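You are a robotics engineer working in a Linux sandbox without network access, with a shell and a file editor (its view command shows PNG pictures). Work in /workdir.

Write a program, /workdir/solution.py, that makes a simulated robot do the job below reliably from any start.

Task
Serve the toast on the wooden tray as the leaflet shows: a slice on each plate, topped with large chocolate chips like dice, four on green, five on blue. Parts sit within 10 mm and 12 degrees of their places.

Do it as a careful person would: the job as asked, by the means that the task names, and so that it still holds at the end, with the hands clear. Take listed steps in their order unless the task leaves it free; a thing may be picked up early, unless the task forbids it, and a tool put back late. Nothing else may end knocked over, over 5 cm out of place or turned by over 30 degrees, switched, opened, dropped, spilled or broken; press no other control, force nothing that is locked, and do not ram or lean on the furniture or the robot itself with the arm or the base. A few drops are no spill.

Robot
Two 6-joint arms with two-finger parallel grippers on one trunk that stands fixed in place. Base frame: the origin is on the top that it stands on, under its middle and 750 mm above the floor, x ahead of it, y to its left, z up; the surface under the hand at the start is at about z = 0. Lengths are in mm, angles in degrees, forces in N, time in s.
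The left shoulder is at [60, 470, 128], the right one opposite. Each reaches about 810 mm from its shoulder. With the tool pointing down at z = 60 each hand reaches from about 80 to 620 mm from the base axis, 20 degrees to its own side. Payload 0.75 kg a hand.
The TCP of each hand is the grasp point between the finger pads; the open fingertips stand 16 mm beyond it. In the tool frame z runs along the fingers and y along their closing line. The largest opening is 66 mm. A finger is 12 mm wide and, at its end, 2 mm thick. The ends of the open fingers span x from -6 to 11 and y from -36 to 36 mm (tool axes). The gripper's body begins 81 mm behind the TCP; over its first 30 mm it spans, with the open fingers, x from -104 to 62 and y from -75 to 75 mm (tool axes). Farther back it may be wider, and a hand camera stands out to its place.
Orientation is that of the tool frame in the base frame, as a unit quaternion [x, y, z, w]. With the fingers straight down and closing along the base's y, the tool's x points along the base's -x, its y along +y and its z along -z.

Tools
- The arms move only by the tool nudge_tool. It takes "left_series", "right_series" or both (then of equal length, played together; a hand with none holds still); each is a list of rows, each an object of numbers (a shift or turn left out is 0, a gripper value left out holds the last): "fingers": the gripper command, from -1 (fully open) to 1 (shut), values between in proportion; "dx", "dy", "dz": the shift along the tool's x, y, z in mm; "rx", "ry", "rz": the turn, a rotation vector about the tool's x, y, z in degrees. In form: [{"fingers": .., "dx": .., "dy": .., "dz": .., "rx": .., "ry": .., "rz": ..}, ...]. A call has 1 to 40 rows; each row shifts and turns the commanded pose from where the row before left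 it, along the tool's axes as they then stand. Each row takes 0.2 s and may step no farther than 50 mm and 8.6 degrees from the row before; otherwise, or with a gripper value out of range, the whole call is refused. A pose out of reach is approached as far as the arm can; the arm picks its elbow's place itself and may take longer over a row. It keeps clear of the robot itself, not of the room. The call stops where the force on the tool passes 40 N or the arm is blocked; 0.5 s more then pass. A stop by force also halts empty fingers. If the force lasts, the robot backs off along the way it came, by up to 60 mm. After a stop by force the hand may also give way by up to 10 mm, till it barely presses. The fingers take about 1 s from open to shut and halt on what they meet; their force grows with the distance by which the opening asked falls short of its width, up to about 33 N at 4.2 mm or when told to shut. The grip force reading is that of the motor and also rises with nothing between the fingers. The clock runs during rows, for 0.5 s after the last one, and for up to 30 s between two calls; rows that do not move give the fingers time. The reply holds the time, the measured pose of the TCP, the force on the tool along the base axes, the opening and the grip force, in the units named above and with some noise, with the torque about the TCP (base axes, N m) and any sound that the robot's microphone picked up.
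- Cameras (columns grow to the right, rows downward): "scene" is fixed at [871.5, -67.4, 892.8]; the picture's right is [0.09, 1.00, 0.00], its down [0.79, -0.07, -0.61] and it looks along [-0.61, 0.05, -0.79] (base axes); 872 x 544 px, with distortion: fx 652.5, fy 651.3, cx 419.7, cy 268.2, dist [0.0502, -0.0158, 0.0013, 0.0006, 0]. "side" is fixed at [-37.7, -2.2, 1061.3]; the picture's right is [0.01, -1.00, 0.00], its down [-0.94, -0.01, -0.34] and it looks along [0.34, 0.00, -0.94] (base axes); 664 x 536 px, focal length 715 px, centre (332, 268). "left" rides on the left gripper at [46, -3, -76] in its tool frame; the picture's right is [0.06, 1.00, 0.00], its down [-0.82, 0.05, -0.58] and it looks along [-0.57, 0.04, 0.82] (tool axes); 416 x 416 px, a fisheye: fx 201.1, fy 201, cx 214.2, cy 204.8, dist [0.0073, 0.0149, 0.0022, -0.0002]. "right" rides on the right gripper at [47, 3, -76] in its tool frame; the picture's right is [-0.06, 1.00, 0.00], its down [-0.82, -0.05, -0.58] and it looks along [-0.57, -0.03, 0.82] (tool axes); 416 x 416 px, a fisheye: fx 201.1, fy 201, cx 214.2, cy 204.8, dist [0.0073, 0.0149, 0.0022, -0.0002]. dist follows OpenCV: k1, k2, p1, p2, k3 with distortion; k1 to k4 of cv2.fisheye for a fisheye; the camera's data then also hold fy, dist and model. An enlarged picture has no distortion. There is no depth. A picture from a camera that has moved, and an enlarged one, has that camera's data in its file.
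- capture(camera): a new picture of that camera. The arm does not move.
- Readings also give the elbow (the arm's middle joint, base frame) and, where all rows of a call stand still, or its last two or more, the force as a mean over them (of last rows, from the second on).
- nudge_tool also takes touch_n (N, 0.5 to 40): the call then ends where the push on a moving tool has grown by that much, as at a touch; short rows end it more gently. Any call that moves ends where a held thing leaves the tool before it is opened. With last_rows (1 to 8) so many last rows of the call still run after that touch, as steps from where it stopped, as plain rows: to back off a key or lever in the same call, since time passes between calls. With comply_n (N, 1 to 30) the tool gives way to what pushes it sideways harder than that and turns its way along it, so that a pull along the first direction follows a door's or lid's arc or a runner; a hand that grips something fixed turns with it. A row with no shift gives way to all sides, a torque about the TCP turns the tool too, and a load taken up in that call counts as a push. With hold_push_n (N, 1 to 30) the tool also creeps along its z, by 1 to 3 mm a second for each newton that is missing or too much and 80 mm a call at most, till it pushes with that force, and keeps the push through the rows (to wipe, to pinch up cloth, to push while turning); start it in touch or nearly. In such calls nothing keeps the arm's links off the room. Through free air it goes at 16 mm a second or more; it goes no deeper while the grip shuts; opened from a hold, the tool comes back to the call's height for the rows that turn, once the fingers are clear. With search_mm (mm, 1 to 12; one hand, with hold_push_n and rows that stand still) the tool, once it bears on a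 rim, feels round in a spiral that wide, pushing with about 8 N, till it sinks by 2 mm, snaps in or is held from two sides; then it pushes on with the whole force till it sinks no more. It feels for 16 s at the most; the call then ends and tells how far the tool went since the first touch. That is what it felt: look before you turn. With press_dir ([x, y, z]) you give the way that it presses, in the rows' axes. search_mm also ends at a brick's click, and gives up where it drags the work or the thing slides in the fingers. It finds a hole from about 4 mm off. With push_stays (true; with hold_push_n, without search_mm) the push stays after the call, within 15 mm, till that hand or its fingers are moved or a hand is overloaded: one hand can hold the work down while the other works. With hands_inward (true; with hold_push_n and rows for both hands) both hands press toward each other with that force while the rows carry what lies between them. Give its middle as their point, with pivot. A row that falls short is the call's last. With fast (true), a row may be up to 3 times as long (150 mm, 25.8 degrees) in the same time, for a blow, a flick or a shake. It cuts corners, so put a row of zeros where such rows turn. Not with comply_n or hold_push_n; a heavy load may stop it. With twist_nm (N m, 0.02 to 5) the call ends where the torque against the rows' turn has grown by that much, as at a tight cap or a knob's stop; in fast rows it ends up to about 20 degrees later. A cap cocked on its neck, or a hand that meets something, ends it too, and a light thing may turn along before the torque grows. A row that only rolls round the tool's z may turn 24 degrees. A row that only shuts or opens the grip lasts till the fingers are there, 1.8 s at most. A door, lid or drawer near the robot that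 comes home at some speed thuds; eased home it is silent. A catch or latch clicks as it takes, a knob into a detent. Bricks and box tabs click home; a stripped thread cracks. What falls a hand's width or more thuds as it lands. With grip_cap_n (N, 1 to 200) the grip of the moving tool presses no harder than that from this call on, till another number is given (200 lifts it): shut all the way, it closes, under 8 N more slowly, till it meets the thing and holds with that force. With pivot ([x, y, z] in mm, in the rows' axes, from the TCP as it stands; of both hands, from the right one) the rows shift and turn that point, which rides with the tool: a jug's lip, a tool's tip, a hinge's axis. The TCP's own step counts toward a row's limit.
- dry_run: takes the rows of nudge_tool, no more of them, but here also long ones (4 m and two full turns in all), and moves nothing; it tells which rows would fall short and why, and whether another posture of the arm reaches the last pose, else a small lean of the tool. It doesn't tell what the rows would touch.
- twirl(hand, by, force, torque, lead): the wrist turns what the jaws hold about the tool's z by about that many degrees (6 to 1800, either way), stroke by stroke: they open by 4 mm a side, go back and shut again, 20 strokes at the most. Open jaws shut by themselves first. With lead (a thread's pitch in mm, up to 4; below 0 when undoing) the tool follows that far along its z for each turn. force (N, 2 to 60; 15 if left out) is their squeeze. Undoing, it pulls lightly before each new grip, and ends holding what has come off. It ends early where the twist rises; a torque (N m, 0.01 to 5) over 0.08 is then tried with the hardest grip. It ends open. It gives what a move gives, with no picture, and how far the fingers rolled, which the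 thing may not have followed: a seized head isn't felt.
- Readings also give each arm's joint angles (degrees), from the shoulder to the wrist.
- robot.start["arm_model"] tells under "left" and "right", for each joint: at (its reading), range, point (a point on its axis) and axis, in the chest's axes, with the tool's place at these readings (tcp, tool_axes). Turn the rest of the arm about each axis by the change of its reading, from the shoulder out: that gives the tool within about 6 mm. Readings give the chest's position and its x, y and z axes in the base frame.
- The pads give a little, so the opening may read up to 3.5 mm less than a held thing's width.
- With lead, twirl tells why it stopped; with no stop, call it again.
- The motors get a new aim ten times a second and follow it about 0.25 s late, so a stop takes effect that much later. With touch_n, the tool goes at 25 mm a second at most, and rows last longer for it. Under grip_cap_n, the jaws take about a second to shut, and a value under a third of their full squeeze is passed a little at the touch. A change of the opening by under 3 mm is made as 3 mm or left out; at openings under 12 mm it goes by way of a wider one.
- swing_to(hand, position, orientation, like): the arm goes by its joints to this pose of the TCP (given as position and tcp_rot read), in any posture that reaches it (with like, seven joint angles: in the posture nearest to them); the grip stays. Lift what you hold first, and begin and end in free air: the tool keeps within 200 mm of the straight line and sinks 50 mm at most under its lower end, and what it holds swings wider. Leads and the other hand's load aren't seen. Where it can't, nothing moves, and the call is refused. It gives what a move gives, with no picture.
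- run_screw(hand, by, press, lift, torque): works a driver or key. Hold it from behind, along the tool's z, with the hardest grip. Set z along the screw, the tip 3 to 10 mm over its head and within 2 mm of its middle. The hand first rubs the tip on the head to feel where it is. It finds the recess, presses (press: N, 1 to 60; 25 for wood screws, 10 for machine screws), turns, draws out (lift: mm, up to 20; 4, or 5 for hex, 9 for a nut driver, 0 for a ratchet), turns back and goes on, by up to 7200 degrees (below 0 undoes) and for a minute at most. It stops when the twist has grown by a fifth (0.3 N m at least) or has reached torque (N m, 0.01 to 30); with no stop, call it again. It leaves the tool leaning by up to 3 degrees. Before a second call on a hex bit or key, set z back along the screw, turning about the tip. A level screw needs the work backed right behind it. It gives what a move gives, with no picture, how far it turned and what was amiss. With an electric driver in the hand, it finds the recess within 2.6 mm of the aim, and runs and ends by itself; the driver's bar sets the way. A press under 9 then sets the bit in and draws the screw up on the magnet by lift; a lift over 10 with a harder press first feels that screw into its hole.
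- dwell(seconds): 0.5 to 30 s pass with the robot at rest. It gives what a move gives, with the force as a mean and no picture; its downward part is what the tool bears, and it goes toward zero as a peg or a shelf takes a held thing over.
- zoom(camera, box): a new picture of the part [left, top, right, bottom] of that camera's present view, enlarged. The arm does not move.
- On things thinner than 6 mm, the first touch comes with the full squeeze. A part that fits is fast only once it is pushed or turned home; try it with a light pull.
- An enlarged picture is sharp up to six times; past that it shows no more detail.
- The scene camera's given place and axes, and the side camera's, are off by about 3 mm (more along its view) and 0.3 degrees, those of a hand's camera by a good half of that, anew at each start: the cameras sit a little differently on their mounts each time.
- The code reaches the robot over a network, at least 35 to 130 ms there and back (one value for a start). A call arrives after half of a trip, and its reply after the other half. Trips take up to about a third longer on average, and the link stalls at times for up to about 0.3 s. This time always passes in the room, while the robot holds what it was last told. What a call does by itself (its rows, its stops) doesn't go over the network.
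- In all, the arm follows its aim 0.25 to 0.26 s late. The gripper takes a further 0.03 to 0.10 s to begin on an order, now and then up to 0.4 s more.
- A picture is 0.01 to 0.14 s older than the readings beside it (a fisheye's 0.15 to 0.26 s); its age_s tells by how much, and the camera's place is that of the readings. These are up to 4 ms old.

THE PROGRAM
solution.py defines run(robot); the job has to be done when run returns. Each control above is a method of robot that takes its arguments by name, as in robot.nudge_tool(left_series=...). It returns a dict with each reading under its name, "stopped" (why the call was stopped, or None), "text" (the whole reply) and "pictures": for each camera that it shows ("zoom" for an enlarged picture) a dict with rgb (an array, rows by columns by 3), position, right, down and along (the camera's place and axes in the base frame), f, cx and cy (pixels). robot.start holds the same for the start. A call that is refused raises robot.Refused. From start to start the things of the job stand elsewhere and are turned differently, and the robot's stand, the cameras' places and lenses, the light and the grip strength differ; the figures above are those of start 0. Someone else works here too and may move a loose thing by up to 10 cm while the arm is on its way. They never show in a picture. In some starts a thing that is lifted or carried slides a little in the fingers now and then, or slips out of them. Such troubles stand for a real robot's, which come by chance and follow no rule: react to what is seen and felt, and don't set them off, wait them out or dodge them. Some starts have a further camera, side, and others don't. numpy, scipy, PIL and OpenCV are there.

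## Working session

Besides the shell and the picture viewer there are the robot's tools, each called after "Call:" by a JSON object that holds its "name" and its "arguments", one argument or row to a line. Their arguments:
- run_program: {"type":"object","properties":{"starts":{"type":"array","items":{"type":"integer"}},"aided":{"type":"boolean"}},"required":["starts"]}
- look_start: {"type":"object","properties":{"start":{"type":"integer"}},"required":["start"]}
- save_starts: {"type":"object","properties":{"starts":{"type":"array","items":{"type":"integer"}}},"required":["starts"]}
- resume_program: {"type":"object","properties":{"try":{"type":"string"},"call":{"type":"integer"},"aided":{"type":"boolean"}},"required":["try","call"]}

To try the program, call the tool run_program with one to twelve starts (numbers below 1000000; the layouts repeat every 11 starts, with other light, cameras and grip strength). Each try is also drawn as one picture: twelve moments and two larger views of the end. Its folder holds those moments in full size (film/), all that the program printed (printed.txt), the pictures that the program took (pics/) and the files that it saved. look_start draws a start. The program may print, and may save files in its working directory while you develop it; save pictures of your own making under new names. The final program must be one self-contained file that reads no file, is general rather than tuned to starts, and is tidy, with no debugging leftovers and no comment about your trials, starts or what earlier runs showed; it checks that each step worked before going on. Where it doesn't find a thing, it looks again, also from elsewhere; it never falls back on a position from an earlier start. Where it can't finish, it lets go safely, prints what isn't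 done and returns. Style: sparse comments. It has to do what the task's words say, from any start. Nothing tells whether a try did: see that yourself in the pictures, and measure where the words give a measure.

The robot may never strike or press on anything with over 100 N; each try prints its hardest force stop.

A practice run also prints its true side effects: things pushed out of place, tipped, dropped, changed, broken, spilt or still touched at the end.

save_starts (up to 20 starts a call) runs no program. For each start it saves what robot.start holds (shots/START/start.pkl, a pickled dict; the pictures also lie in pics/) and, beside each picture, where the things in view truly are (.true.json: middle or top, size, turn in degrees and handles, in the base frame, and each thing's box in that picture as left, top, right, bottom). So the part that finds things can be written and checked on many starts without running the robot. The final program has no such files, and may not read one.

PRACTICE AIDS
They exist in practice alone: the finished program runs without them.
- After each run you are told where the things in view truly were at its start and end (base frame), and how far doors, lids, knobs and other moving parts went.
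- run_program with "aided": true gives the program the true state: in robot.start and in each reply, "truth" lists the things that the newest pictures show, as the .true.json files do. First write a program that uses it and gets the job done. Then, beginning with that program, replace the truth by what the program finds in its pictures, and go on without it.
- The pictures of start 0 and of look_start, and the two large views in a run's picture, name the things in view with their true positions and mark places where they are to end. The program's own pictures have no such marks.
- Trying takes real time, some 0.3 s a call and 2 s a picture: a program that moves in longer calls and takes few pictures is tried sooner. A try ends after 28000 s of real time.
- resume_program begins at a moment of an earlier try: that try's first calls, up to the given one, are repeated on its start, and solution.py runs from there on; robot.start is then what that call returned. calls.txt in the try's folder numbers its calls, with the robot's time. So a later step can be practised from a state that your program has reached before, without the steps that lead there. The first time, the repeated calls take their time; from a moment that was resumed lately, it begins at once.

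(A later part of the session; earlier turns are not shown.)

```bash
cd /workdir && cat build.sh && wc -l src/*.py && cat src/10_geometry.py src/20_things.py
```

```text
#!/bin/bash
# ./build.sh final | ./build.sh dev [extra files]
cd /workdir
if [ "$1" = final ]; then cat src/*.py > solution.py
else shift; cat src/*.py "$@" dev/hooks.py > solution.py; fi
python3 -m py_compile solution.py && wc -l solution.py
  175 src/10_geometry.py
  157 src/20_things.py
  264 src/30_vision.py
  190 src/40_arm.py
  154 src/50_scene.py
  111 src/60_room.py
   70 src/65_grips.py
  472 src/70_job.py
 1593 total
"""Serve toast on the tray: two plates, a slice on each, and chocolate chips like dice.

Poses are 4x4 matrices; lengths are in mm and angles in degrees.
"""
import collections
import functools
import itertools
import math
import time

import cv2
import numpy as np
from scipy.spatial.transform import Rotation


class Trouble(Exception):
    """A step did not work."""


# Geometry

def move(x=0.0, y=0.0, z=0.0):
    T = np.eye(4)
    T[:3, 3] = x, y, z
    return T


def turn(i, j, angle):
    T = np.eye(4)
    T[i, i] = T[j, j] = math.cos(math.radians(angle))
    T[j, i] = math.sin(math.radians(angle))
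    T[i, j] = -T[j, i]
    return T


def Rx(angle):
    return turn(1, 2, angle)


def Ry(angle):
    return turn(2, 0, angle)


def Rz(angle):
    return turn(0, 1, angle)


def inv(T):
    U = np.eye(4)
    U[:3, :3] = T[:3, :3].T
    U[:3, 3] = -U[:3, :3] @ T[:3, 3]
    return U


def twist(v):
    T = move(*v[:3])
    T[:3, :3] = cv2.Rodrigues(np.radians(v[3:6]))[0]
    return T


def untwist(T):
    return np.r_[T[:3, 3], Rotation.from_matrix(T[:3, :3]).as_rotvec(degrees=True)]


def apply(T, points):
    return np.asarray(points) @ T[:3, :3].T + T[:3, 3]


def norm(v):
    return np.linalg.norm(v, axis=-1)


def unit(v):
    return v / (norm(v)[..., None] + 1e-12)


def bearing(v):
    return math.degrees(math.atan2(v[1], v[0]))


def tilt(T):
    return math.degrees(math.acos(min(1.0, max(-1.0, T[2, 2]))))


def wrap(angle):
    return (angle + 180) % 360 - 180


def ring(radius, z, count=72):
    a = (np.arange(count) + 0.5) * 2 * np.pi / count
    return np.c_[radius * np.cos(a), radius * np.sin(a), np.full(count, z)]


def rounded(half_x, half_y, radius, z):
    points = ring(radius, z, 32)
    return points + np.sign(points) * [half_x - radius, half_y - radius, 0]


def grid(xs, ys, zs):
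    return np.array(list(itertools.product(xs, ys, zs)), float)


def linearise(function, x, states):
    value = function(x)
    slope = np.zeros((len(value), len(x)))
    for i in states:
        y = x.copy()
        y[i] += 0.01
        slope[:, i] = (function(y) - value) / 0.01
    return value, slope


class Belief:
    """One Gaussian over the errors of the arms, the cameras and the things' places."""

    def __init__(self):
        self.x = np.zeros(0)
        self.P = np.zeros((0, 0))

    def add(self, sigma):
        index = len(self.x) + np.arange(len(sigma))
        self.x = np.pad(self.x, (0, len(sigma)))
        self.P = np.pad(self.P, (0, len(sigma)))
        self.loosen(index, sigma)
        return index

    def loosen(self, index, sigma):
        self.P[index, index] += np.square(sigma)

    def fade(self, index, keep, sigma):
        self.x[index] *= keep
        self.P[index] *= keep
        self.P[:, index] *= keep
        self.loosen(index, np.multiply(sigma, math.sqrt(1 - keep ** 2)))

    def spread(self, miss, states):
        value, slope = linearise(miss, self.x, states)
        return value, slope @ self.P @ slope.T

    def surprise(self, miss, states, weight):
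        value, spread = self.spread(miss, states)
        return value @ np.linalg.solve(np.eye(len(value)) + weight @ spread, weight @ value)

    def fuse(self, miss, states, weight):
        x = self.x
        for _ in range(3):
            value, slope = linearise(miss, x, states)
            cross = self.P @ slope.T
            gain = cross @ np.linalg.solve(np.eye(len(value)) + weight @ slope @ cross, weight)
            x = self.x - gain @ (value + slope @ (self.x - x))
        self.x = x
        self.P -= gain @ cross.T
        self.P = (self.P + self.P.T) / 2


class Frame:
    """An uncertain pose that rides on a parent: the room (None), an arm or another frame."""

    def __init__(self, belief, pose, sigma, parent=None):
        self.belief = belief
        self.index = belief.add(np.zeros(6))
        self.put(pose, sigma, parent)

    def put(self, pose, sigma, parent=None):
        self.parent = parent
        self.rest = inv(parent.at()) @ pose if parent else pose
        self.belief.fade(self.index, 0, sigma)

    def at(self, x=None):
        x = self.belief.x if x is None else x
        pose = self.rest @ twist(x[self.index])
        return self.parent.at(x) @ pose if self.parent else pose

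    def states(self):
        return set(self.index) | (self.parent.states() if self.parent else set())


# The things

TRAY_FLOOR = 5.0
PLATE_RADIUS = 75.0
PLATE_RIM = 17.0
SLICE_ON_PLATE = 15.0
SLICE_THICKNESS = 12.0
SLICE_SIDE = np.array([(0, 57.4), (16, 55.3), (27, 49.6), (34.5, 42), (39, 30), (42.5, 10),
                       (43, -43), (42, -49), (37.5, -52.6)])
SLICE_OUTLINE = np.vstack([SLICE_SIDE, SLICE_SIDE[:0:-1] * [-1, 1]])
SLICE_IN_RACK = [move(x, 0, 64.6) @ Rz(90) @ Rx(90) for x in (-26, 26)]
BOARD = Rz(-90) @ Rx(60)
# Strips across the leaflet: how far up, from where and to where.
BOARD_PRINTED = [(42, 62, 192), (92, 62, 192), (62, -85, 35), (92, -80, 40), (195, -190, -112)]
BOARD_BLANK = [(15, -90, 205), (125, -90, 50), (125, -205, -145), (150, -205, 95),
               (240, -205, 205)]

# The leaflet's plan: plates along the tray, chips about a slice's middle.
PLATE_PLACES = {'green': -81.0, 'blue': 81.0}
CORNERS = [(-24, 27), (24, 27), (-24, -27), (24, -27)]
CHIP_PLACES = {'green': CORNERS, 'blue': [(0, 0)] + CORNERS}

RESTING = np.array([1, 1, 0, 0, 0, 0.5])
LEVEL = np.array([0, 0, 0.3, 0.15, 0.15, 0])


def solid(pose, half, radius=0.0):
    """A box about the pose whose upright edges are rounded."""
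    return pose, np.array(half, float), radius


def disc(radius, z):
    points = grid(np.arange(-radius, radius + 1, 5), np.arange(-radius, radius + 1, 5), [z])
    return points[norm(points[:, :2]) <= radius]


def within(outline, point):
    return cv2.pointPolygonTest(cv2.convexHull(np.float32(outline[:, :2])), point[:2], False) > 0


class Thing(Frame):
    hulls = ()
    solids = ()
    marks = None
    yaws = (0,)
    symmetric = False
    colour = 'wood'
    rank = 0
    floor = 0.0
    lies_on = ()
    play = LEVEL + 10 * RESTING

    def __init__(self, belief, name):
        super().__init__(belief, np.eye(4), np.zeros(6))
        self.name = name
        self.known = False
        self.hues = []
        self.chips = []

    def shapes(self):
        return self.hulls

    def template(self):
        """Groups of points that show the thing's colour (1) or do not (-1)."""
        return [(self.marks, 1)]

    def corners(self, pose):
        return apply(pose, self.hulls[0][::3])

    def held(self):
        return isinstance(self.parent, Arm)


class Tray(Thing):
    hulls = [np.vstack([rounded(172.5, 92.5, 15, 15.5), rounded(169.5, 89.5, 12, 0)])]
    solids = [solid(move(0, y, 8.5), (172.5, 3.5, 8.5)) for y in (-89, 89)]
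    solids += [solid(move(x, 0, 8.5), (3.5, 92.5, 8.5)) for x in (-169, 169)]
    marks = grid(np.arange(-170, 171, 5), np.arange(-90, 91, 5), [10])
    yaws = range(-88, 90, 4)
    floor = TRAY_FLOOR


class Plate(Thing):
    hulls = [np.vstack([ring(PLATE_RADIUS, 17.5), ring(50, 0)])]
    solids = [solid(move(z=9.5), (75, 75, 9.5), 75)]
    marks = disc(75, 15)
    symmetric = True
    colour = 'glaze'
    rank = 1
    floor = 6.0
    lies_on = (Tray,)
    play = np.array([10, 10, 1, 1, 1, 0])


class Dish(Thing):
    hulls = [np.vstack([ring(82, 30), ring(68, 3)])]
    solids = [solid(move(z=15.5), (83, 83, 15.5), 83)]
    marks = disc(80, 25)
    symmetric = True
    colour = 'yellow'
    rank = 1
    floor = 4.2
    play = LEVEL + [10, 10, 0, 0, 0, 0]


class Slice(Thing):
    hulls = [np.array([(x, y, z) for x, y in SLICE_OUTLINE for z in (-5.5, 5.5)])]
    solids = [solid(move(y=2.4), (43, 55, 6), 6)]
    marks = np.array([point for point in disc(70, 5) if within(SLICE_OUTLINE, point)])
    yaws = range(0, 360, 10)
    colour = 'toast'
    rank = 2
    floor = SLICE_THICKNESS / 2
    lies_on = (Tray, Plate)
    play = np.array([8, 8, 2, 3, 3, 6])


class Chip(Thing):
    hulls = [np.vstack([ring(8.5, 0, 12), ring(3, 11, 6)])]


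class Table(Thing):
    hulls = [grid((-50, 680), (-560, 560), [0])]
    rank = -1


class Rack(Thing):
    hulls = [grid((-50, 50), (-50, 50), (0, 12))]
    solids = [solid(move(z=27.5), (50, 50, 27.5))]
    yaws = range(-90, 90, 6)
    rank = 3
    slices = ()

    def filled(self):
        return [s.rest for s in self.slices if s.parent is self]

    def shapes(self):
        return self.hulls + [apply(T, Slice.hulls[0]) for T in self.filled()]

    def template(self):
        faces = Slice.marks[Slice.marks[:, 1] % 25 == 0] * [1, 1, 0]
        base = grid(range(-45, 46, 10), range(-45, 46, 10), [10])
        return [(np.vstack([base] + [apply(T, faces) for T in self.filled()]), 1)]


class Leaflet(Thing):
    hulls = [apply(BOARD, grid((-210, 210), (0, 305), (0, -3)))]
    solids = [solid(BOARD @ move(0, 152, -50), (210, 155, 50))]
    yaws = range(-15, 16, 3)
    colour = 'print'
    rank = 4

    def template(self):
        return [(apply(BOARD, [(u, v, 0) for v, a, b in strips for u in range(a, b, 5)]), sign)
                for strips, sign in ((BOARD_PRINTED, 1), (BOARD_BLANK, -1))]
```

```bash
cd /workdir && cat src/30_vision.py src/40_arm.py
```

```text
# Pictures

def silhouette(points, step):
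    """Points along the outline of a convex body as seen from the origin, and their tangents."""
    rays = unit(points)
    axis = unit(rays.mean(0))
    for _ in range(60):
        worst = np.argmin(rays @ axis)
        if rays[worst] @ axis > 0.15:
            break
        axis = unit(axis + 0.1 * rays[worst])
    across = unit(np.cross(axis, np.eye(3)[np.argmin(abs(axis))]))
    flat = np.c_[rays @ across, rays @ np.cross(axis, across)]
    flat /= np.maximum(rays @ axis, 0.02)[:, None]
    order = cv2.convexHull(np.float32(1000 * flat), returnPoints=False)[:, 0]
    corners = points[np.r_[order, order[0]]]
    sides = np.diff(corners, axis=0)
    ends = np.r_[0, np.cumsum(norm(sides))]
    along = np.arange(step / 2, ends[-1], step)
    side = np.searchsorted(ends, along) - 1
    tangents = unit(sides)[side]
    return corners[side] + tangents * (along - ends[side])[:, None], tangents


def sample(image, pixels):
    pixels = np.float32(pixels)
    return cv2.remap(image, pixels[..., 0], pixels[..., 1], cv2.INTER_LINEAR)


def camera_pose(picture):
    u, _, v = np.linalg.svd(np.c_[picture['right'], picture['down'], picture['along']])
    pose = move(*picture['position'])
    pose[:3, :3] = u @ v
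    return pose


class Camera(Frame):
    def __init__(self, belief, name, pose, sigma, arm=None):
        super().__init__(belief, pose, sigma, arm)
        self.name = name
        self.white = None


class View:
    """A picture as colour maps that shadows change little."""

    def __init__(self, camera, picture):
        self.camera = camera
        self.lens = picture
        rgb = cv2.GaussianBlur(np.float32(picture['rgb']), (0, 0), 0.7)
        log = np.log(rgb + 8)
        green = log[..., 1] - (log[..., 0] + log[..., 2]) / 2
        warm = (log[..., 0] - log[..., 2]) / 2
        self.bright = rgb.max(2)
        if camera.white is None:
            table = (self.bright > 90) & (abs(green) < 0.1) & (abs(warm) < 0.25)
            camera.white = [np.median(c[table]) if table.any() else 0 for c in (green, warm)]
        self.green = green - np.float32(camera.white[0])
        self.warm = warm - np.float32(camera.white[1])
        self.glaze = self.green - np.maximum(self.warm, self.warm / 4)
        self.inside = np.zeros(self.bright.shape, np.uint8)
        self.inside[2:-2, 2:-2] = 1
        if picture.get('model') == 'fisheye':
            rows, columns = np.indices(self.bright.shape)
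            far = np.hypot(columns - picture['cx'], rows - picture['cy']) > 1.07 * picture['f']
            self.inside[far] = 0

    def colour(self, name):
        """About 1 on a thing of that colour and 0 around it."""
        if name == 'glaze':
            return np.clip(self.glaze, -0.1, 0.2) / 0.1
        if name == 'yellow':
            return np.clip(self.warm, 0, 0.7) / 0.5
        if name == 'toast':
            return np.clip(2 * self.warm - self.green, -0.3, 1.2) / 0.4
        if name == 'dark':
            return 1 - np.minimum(self.bright, 200) / 100
        return np.clip(self.warm, -0.1, 0.45) / 0.3

    def evidence(self, name):
        """From -1 where the colour is not that one to 1 where it is."""
        if name == 'glaze':
            level = (self.glaze - 0.05) / 0.04
        elif name == 'yellow':
            level = np.minimum((self.green - 0.11) / 0.05, (self.warm - 0.2) / 0.1)
        elif name == 'toast':
            level = (2 * self.warm - self.green - 0.12) / 0.12
        elif name == 'print':
            level = (cv2.morphologyEx(self.warm, cv2.MORPH_CLOSE, np.ones((9, 9))) - 0.21) / 0.07
        else:
            level = (self.warm - 0.17) / 0.08
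        return np.clip(level, -1, 1)

    def pixels(self, points):
        lens = self.lens
        k = lens.get('dist')
        if lens.get('model') == 'fisheye':
            r = np.hypot(points[:, 0], points[:, 1]) + 1e-9
            t = np.arctan2(r, points[:, 2])
            t *= np.polyval([k[3], k[2], k[1], k[0], 1], t * t)
            flat = points[:, :2] * (t / r)[:, None]
        else:
            flat = np.clip(points[:, :2] / np.maximum(points[:, 2:], 1), -5, 5)
            if k is not None:
                a, b = flat.T
                r = np.minimum(a * a + b * b, 2)
                gain = np.polyval([k[4], k[1], k[0], 1], r) + 2 * (k[2] * b + k[3] * a)
                flat = flat * gain[:, None] + r[:, None] * [k[3], k[2]]
        return flat * [lens['f'], lens.get('fy', lens['f'])] + [lens['cx'], lens['cy']]

    def ray(self, pixel):
        flat = np.zeros(2)
        for _ in range(12):
            r = norm(flat)
            ray = np.r_[flat * np.sinc(r / np.pi), np.cos(r)]
            flat += 0.7 * (pixel - self.pixels(1000 * ray[None])[0]) / self.lens['f']
        return ray

    def cover(self, bodies, margin):
        """The pixels on convex bodies, which are given in the camera's frame."""
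        mask = np.zeros_like(self.inside)
        for body in bodies:
            if unit(body)[:, 2].max() > 0.1:
                outline = np.int32(np.round(self.pixels(silhouette(body, 4)[0])))
                cv2.fillPoly(mask, [outline], 1)
                if margin:
                    cv2.polylines(mask, [outline], True, 1, 2 * margin)
        return mask

    def outline(self, hulls, pose):
        """Outline points in the thing's frame, with their pixels and outward normals."""
        bodies = [apply(pose, hull) for hull in hulls]
        parts = []
        for body in bodies:
            points, tangents = silhouette(body, 1.0)
            pixels = self.pixels(points)
            steps = self.pixels(points + tangents) - pixels
            keep = np.diff(np.floor(np.cumsum(norm(steps)) / 3), prepend=0) > 0
            others = [other for other in bodies if other is not body]
            free = self.inside > self.cover(others, 2)
            keep &= sample(np.float32(free), pixels[None])[0] > 0.99
            parts.append((points[keep], pixels[keep], unit(steps[keep])[:, ::-1] * [1, -1]))
        points, pixels, normals = map(np.vstack, zip(*parts))
        return apply(inv(pose), points), pixels, normals


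def find_edges(colour, usable, pixels, normals, reach):
    """How far along each normal the colour falls off; NaN where it does not."""
    offsets = np.arange(-reach - 4, reach + 4.1, 0.5)
    lines = pixels[:, None] + offsets[:, None] * normals[:, None]
    taps = np.arange(-6, 7)
    kernel = -np.sign(taps) if reach > 4 else -taps * np.exp(-taps ** 2 / 10)
    kernel = np.float32(kernel / kernel[kernel > 0].sum())[None]
    fall = cv2.filter2D(sample(colour, lines), -1, kernel, borderType=cv2.BORDER_REPLICATE)
    clear = cv2.erode(sample(usable, lines), np.ones((1, 9))) > 0.99
    score = np.minimum(fall, 1.5) * (1 - 0.3 * abs(offsets) / reach)
    score[~clear | (abs(offsets) > reach)] = 0
    rows = np.arange(len(pixels))
    best = np.clip(score.argmax(1), 4, len(offsets) - 5)
    found = score[rows, best] > 0.35
    best += np.argmax([fall[rows, best + d] for d in range(-3, 4)], 0) - 3
    a, b, c = (fall[rows, best + d] for d in (-1, 0, 1))
    peak = offsets[best] + np.clip((a - c) / np.minimum(a - 2 * b + c, -1e-6), -2, 2) / 4
    return np.where(found, peak, np.nan), clear[:, len(offsets) // 2]


# Support is the share of the visible outline that edges bear out; count is its length in points.
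Fit = collections.namedtuple('Fit', 'pose information support count')


def fit_outline(view, thing, pose, spread, usable):
    """Fit a thing's pose in the camera's frame to the edges in the picture."""
    hulls, colour = thing.shapes(), view.colour(thing.colour)
    prior = np.linalg.inv(spread)
    shift, reach = np.zeros(6), None
    for last in range(14, -1, -1):
        points, pixels, normals = view.outline(hulls, pose @ twist(shift))
        if len(points) < 12:
            return Fit(pose, None, 0.0, 0)

        def across(v):
            return ((view.pixels(apply(pose @ twist(v), points)) - pixels) * normals).sum(1)

        slope = linearise(across, shift, range(6 - thing.symmetric))[1]
        if reach is None:
            sigma = np.sqrt(((slope @ spread) * slope).sum(1))
            reach = np.clip(np.round(2.5 * np.percentile(sigma, 80)), 5, 45)
        edges, visible = find_edges(colour, usable, pixels, normals, reach)
        found = ~np.isnan(edges)
        edges, slope = edges[found], slope[found]
        scale, step = max(reach / 4, 0.7), np.zeros(6)
        for width in (3, 2, 1.4, 1, 1):
            weight = 1 / (1 + ((edges - slope @ step) / (width * scale)) ** 2) ** 2
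            weight /= scale ** 2 * max(2, weight.sum() / 60)
            information = slope.T @ (slope * weight[:, None])
            step = np.linalg.solve(information + prior, slope.T @ (weight * edges) - prior @ shift)
        shift = shift + step
        if reach <= 3 and (abs(slope @ step) < 0.5).all():
            break
        if last < 6 or (abs(slope @ step) < reach / 3).all():
            reach = max(3, np.floor(reach * 0.6))
    common = slope.T @ weight
    information -= np.outer(common, common) / (weight.sum() + 1 / 0.3 ** 2)
    size = norm(np.vstack(hulls)).max()
    floor = np.diag(np.square([0.3] * 3 + [np.degrees(0.4 / size)] * 3))
    information = np.linalg.solve(np.eye(6) + information @ floor, information)
    support = (abs(edges - slope @ step) < 1.6).sum() / max(visible.sum(), 1)
    return Fit(pose @ twist(shift), information, support, visible.sum())


def search(thing, views, usable, near, reach):
    """The level pose within reach of another whose marks fit the views' colours best."""
    cell, rim, height = 5.0, 45, near[2, 3]
    spans = np.broadcast_to(reach, 2) + rim * cell
    xs, ys = (np.arange(c - span, c + span, cell) for c, span in zip(near[:2, 3], spans))
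    plane = np.stack(np.meshgrid(xs, ys, [height], indexing='ij'), -1).reshape(-1, 3)
    maps = [np.dstack([v.evidence(thing.colour) * u, u]) for v, u in zip(views, usable)]

    @functools.cache
    def layer(level):
        total = 0
        for view, image in zip(views, maps):
            points = apply(inv(view.camera.at()), plane + [0, 0, level])
            total = total + sample(image, view.pixels(points).reshape(len(xs), len(ys), 2))
        return total[..., 0] / np.maximum(total[..., 1], 1)

    def agreement(marks):
        cells, levels = np.int32(np.round(marks[:, :2] / cell)), np.round(marks[:, 2])
        size, total = abs(cells).max(), 0
        for level in np.unique(levels):
            kernel = np.zeros((2 * size + 1,) * 2, np.float32)
            np.add.at(kernel, tuple(cells[levels == level].T + size), 1 / len(marks))
            total = total + cv2.filter2D(layer(level), -1, kernel)
        return total[rim:-rim, rim:-rim]

    best, pose = -np.inf, None
    for yaw in np.add(thing.yaws, bearing(near[:, 0])):
        score = np.min([sign * agreement(apply(Rz(yaw), m)) for m, sign in thing.template()], 0)
        if score.max() > best:
            i, j = np.unravel_index(score.argmax(), score.shape)
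            best, pose = score.max(), move(xs[i + rim], ys[j + rim], height) @ Rz(yaw)
    return pose, best


def dark_spots(shade):
    """The middles of chip-sized dark spots in a map of log brightness with 1 mm cells."""
    shade = np.pad(shade, 14, 'edge')
    core = cv2.getStructuringElement(cv2.MORPH_ELLIPSE, (15, 15))
    inner = cv2.filter2D(shade, -1, core / core.sum())
    smooth = cv2.blur(shade, (3, 3))
    steps = np.int32(np.round(ring(13, 0, 12)[:, :2]))
    around = np.sort([np.roll(smooth, step, (0, 1)) for step in steps], 0)[3]
    darkest = inner == cv2.erode(inner, core)
    spots = []
    for cell in np.argwhere((darkest & (around - inner > 0.45))[14:-14, 14:-14]) + 14:
        i, j = cell
        dark = shade[i - 11:i + 12, j - 11:j + 12] < (around[i, j] + inner[i, j]) / 2
        offsets = np.argwhere(dark) - 11
        spot = cell - 14 + offsets[norm(offsets) <= 11].mean(0)
        if all(norm(spot - other) > 10 for other in spots):
            spots.append(spot)
    return spots


# The arms

UPPER_ARM, FOREARM, HAND, BEND = 305.9, 300.0, 199.7, 11.31
JOINT_LOW = np.array([-165, -95, 35, -165, 14, -165])
JOINT_HIGH = np.array([165, 62, 160, 165, 120, 165])
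DRIFT = np.array([0.25, 0.3, 0.4, 0.4, 0.5, 0.4])
FULLY_OPEN = 66.0
TIP = np.array([4.3, 0.0, 16.0])
PINCH = TIP - [0, 0, 7]
HAND_BOXES = [((-30, -75, -111), (30, 75, -81)), ((-104, -22, -152), (-55, 22, -108)),
              ((40, -14, -95), (62, 14, -68)), ((-55, -35, -200), (40, 35, -111))]
LINK_BOXES = [((-35, -35, 130), (35, 35, UPPER_ARM + 35)), ((-35, -35, 0), (35, 35, FOREARM + 25))]


def box_points(low, high, step):
    axes = [np.linspace(a, b, int(np.ceil((b - a) / step)) + 1) for a, b in zip(low, high)]
    points = grid(*axes)
    return points[((points == low) | (points == high)).sum(1) >= 2]


HAND_POINTS = np.vstack([box_points(*box, 25) for box in HAND_BOXES])
LINK_POINTS = [box_points(*box, 70) for box in LINK_BOXES]


def finger_pair(opening, depths):
    """Corners of both fingers at these distances behind their tips."""
    finger = np.vstack([grid((-0.4 - 0.18 * d, 9 + 0.26 * d), (0, 2.3 + 0.22 * d), [TIP[2] - d])
                        for d in depths]) + [0, opening / 2, 0]
    return [finger, finger * [1, -1, 1]]


class Arm:
    """Joint angles are those of a plain six-joint arm with the wrist bent one way only."""

    def __init__(self, robot, belief, side):
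        self.robot, self.belief, self.side = robot, belief, side
        self.sign = 1 if side == 'left' else -1
        self.base = move(60, 470 * self.sign, 128)
        self.offset = belief.add([2, 1, 1.2, 4, 2.5, 3])
        self.sag = belief.add([0, 0.25, 0.4, 1.5, 1.5, 0])
        self.drift = belief.add(DRIFT)
        self.load, self.grip = None, None
        self.q = None
        self.read(robot.start)
        self.lost()
        picture = robot.start['pictures'][side]
        tool = self.links(self.q)[2]
        self.mount = inv(tool) @ camera_pose(picture)
        self.camera = Camera(belief, side, self.at() @ self.mount, [1, 1, 2, .2, .2, .2], self)

    def links(self, q):
        upper = self.base @ Rz(q[0]) @ Ry(q[1] + BEND)
        fore = upper @ move(z=UPPER_ARM) @ Ry(q[2] - BEND)
        return upper, fore, fore @ move(z=FOREARM) @ Rz(q[3]) @ Ry(q[4]) @ Rz(q[5]) @ move(z=HAND)

    def joints(self, pose):
        """Joint angles for a tool pose; out of reach they come out beyond the limits."""
        wrist = pose[:3, 3] - HAND * pose[:3, 2] - self.base[:3, 3]
        c = (wrist @ wrist - UPPER_ARM ** 2 - FOREARM ** 2) / (2 * UPPER_ARM * FOREARM)
        elbow = math.acos(min(1.0, max(-1.0, c)))
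        lean = 90 - bearing((norm(wrist[:2]), wrist[2]))
        lean -= bearing((UPPER_ARM + FOREARM * math.cos(elbow), FOREARM * math.sin(elbow)))
        elbow = math.degrees(elbow)
        M = inv(Rz(bearing(wrist)) @ Ry(lean + elbow)) @ pose
        return np.array([bearing(wrist), lean - BEND, elbow + BEND,
                         bearing(M[:, 2]), tilt(M), bearing((-M[2, 0], M[2, 1]))])

    def torques(self, q):
        """What the arm's own weight puts on each joint, in N m."""
        upper, fore, tool = self.links(q)
        shoulder, elbow, wrist = upper[:3, 3], fore[:3, 3], tool[:3, 3] - HAND * tool[:3, 2]
        hand = 0.9 * 90 * tool[:3, 2]
        lower = hand + 1.3 * (wrist - elbow)
        whole = lower + 2.1 * (elbow - shoulder)
        pitch = (fore @ Rz(q[3]))[:3, 1]
        pairs = (whole, upper[:3, 1]), (lower, upper[:3, 1]), (hand, fore[:3, 2]), (hand, pitch)
        return 0.0098 * np.array([0] + [m[0] * a[1] - m[1] * a[0] for m, a in pairs] + [0])

    def error(self, x, torques):
        return x[self.offset] + x[self.drift] + x[self.sag] * torques

    def angles(self, x=None):
        return self.q + self.error(self.belief.x if x is None else x, self.weight)

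    def at(self, x=None):
        return self.links(self.angles(x))[2]

    def states(self):
        return set(np.r_[self.offset, self.sag[1:5], self.drift])

    def boxes(self):
        upper, fore, tool = self.links(self.angles())
        half = self.opening / 2 + 15
        boxes = LINK_BOXES + HAND_BOXES + [((-20, -half, -81), (25, half, 16))]
        return list(zip([upper, fore] + [tool] * 5, boxes))

    def read(self, reply):
        pose = move(*reply[self.side + '_position'])
        pose[:3, :3] = Rotation.from_quat(reply[self.side + '_tcp_rot']).as_matrix()
        self.opening = reply[self.side + '_opening']
        self.adopt(pose)

    def adopt(self, reading):
        q = self.joints(reading)
        if self.q is not None:
            self.belief.fade(self.drift, math.exp(-norm(wrap(q - self.q)) / 70), DRIFT)
        self.q, self.weight = q, self.torques(q)

    def lag(self, q, way):
        """How far the command has to lead the joints against sag and friction."""
        load = self.torques(q)[1]
        sag = np.array([0, -0.2 - 0.13 * load, -0.35, 0, -0.15, 0])
        return sag + way * [0.15, 0.13 + 0.083 * abs(load), 0.4, 0.1, 0.25, 0.1]

    def lost(self):
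        """After a stop, the robot's commanded pose is known only roughly."""
        self.way, self.bias = np.zeros(6), np.zeros(6)
        self.aim = self.links(self.q + self.lag(self.q, self.way))[2]
        self.synced = False

    def sync(self):
        if not self.synced:
            orientation = Rotation.from_matrix(self.aim[:3, :3]).as_quat().tolist()
            try:
                self.read(self.robot.swing_to(hand=self.side, position=self.aim[:3, 3].tolist(),
                                              orientation=orientation))
                self.synced = True
            except self.robot.Refused:
                pass

    def send(self, rows, **options):
        for i in range(0, len(rows), 40):
            reply = self.robot.nudge_tool(**{self.side + '_series': rows[i:i + 40]}, **options)
            self.read(reply)
            if reply['stopped']:
                self.lost()
                raise Trouble(f"the {self.side} arm was stopped: {reply['stopped']}")

    def follow(self, path, opening=None):
        """Go through true joint angles, one row each."""
        rows, last = [], self.q
        for angles in path:
            wanted = angles - self.error(self.belief.x, self.torques(angles))
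            self.way = np.clip(self.way + (wanted - last) / 0.08, -1, 1)
            aim = self.links(wanted + self.lag(wanted, self.way) + self.bias)[2]
            count = 1 + int(max(norm(untwist(inv(self.aim) @ aim).reshape(2, 3)) / [45, 8]))
            for left in range(count, 0, -1):
                step = untwist(inv(self.aim) @ aim) / left
                rows.append(dict(zip(('dx', 'dy', 'dz', 'rx', 'ry', 'rz'), step.tolist())))
                self.aim = self.aim @ twist(step)
            last = wanted
        if opening is not None:
            rows[0]['fingers'] = 1 - 2 * opening / FULLY_OPEN
        self.send(rows + [{'dx': 0.0}])
        self.bias = np.clip(self.bias + 0.8 * (last - self.q), -2, 2)

    def line(self, start, end, step):
        """Joint angles along a straight move that eases in and out."""
        shift, spin = end[:3, 3] - start[:3, 3], untwist(inv(start) @ end)[3:]
        count = 1 + int(1.3 * max(norm(shift), 5 * norm(spin)) / step)
        return [self.joints(move(*t * shift) @ start @ twist(np.r_[0, 0, 0, t * spin]))
                for t in eased(count)]

    def slide(self, pose, step=12, opening=None):
        self.follow(self.line(self.at(), pose, step), opening)

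    def settle(self, pose, within=0.8):
        for _ in range(4):
            if norm(self.at()[:3, 3] - pose[:3, 3]) < within:
                break
            self.slide(pose)

    def arrive(self, pose, within=0.8):
        """Stop a little short first, so that friction is met the same way at the end."""
        gap = self.at()[:3, 3] - pose[:3, 3]
        if norm(gap) > 9:
            self.slide(move(*6 * unit(gap)) @ pose)
        self.slide(pose)
        self.settle(pose, within)

    def fingers(self, opening, force=None):
        options = {'grip_cap_n': force} if force else {}
        self.send([{'fingers': 1 - 2 * opening / FULLY_OPEN}, {'dx': 0.0}], **options)


def eased(count):
    t = np.arange(1, count + 1) / count
    return t - 0.4 * np.sin(2 * np.pi * t) / (2 * np.pi)
```

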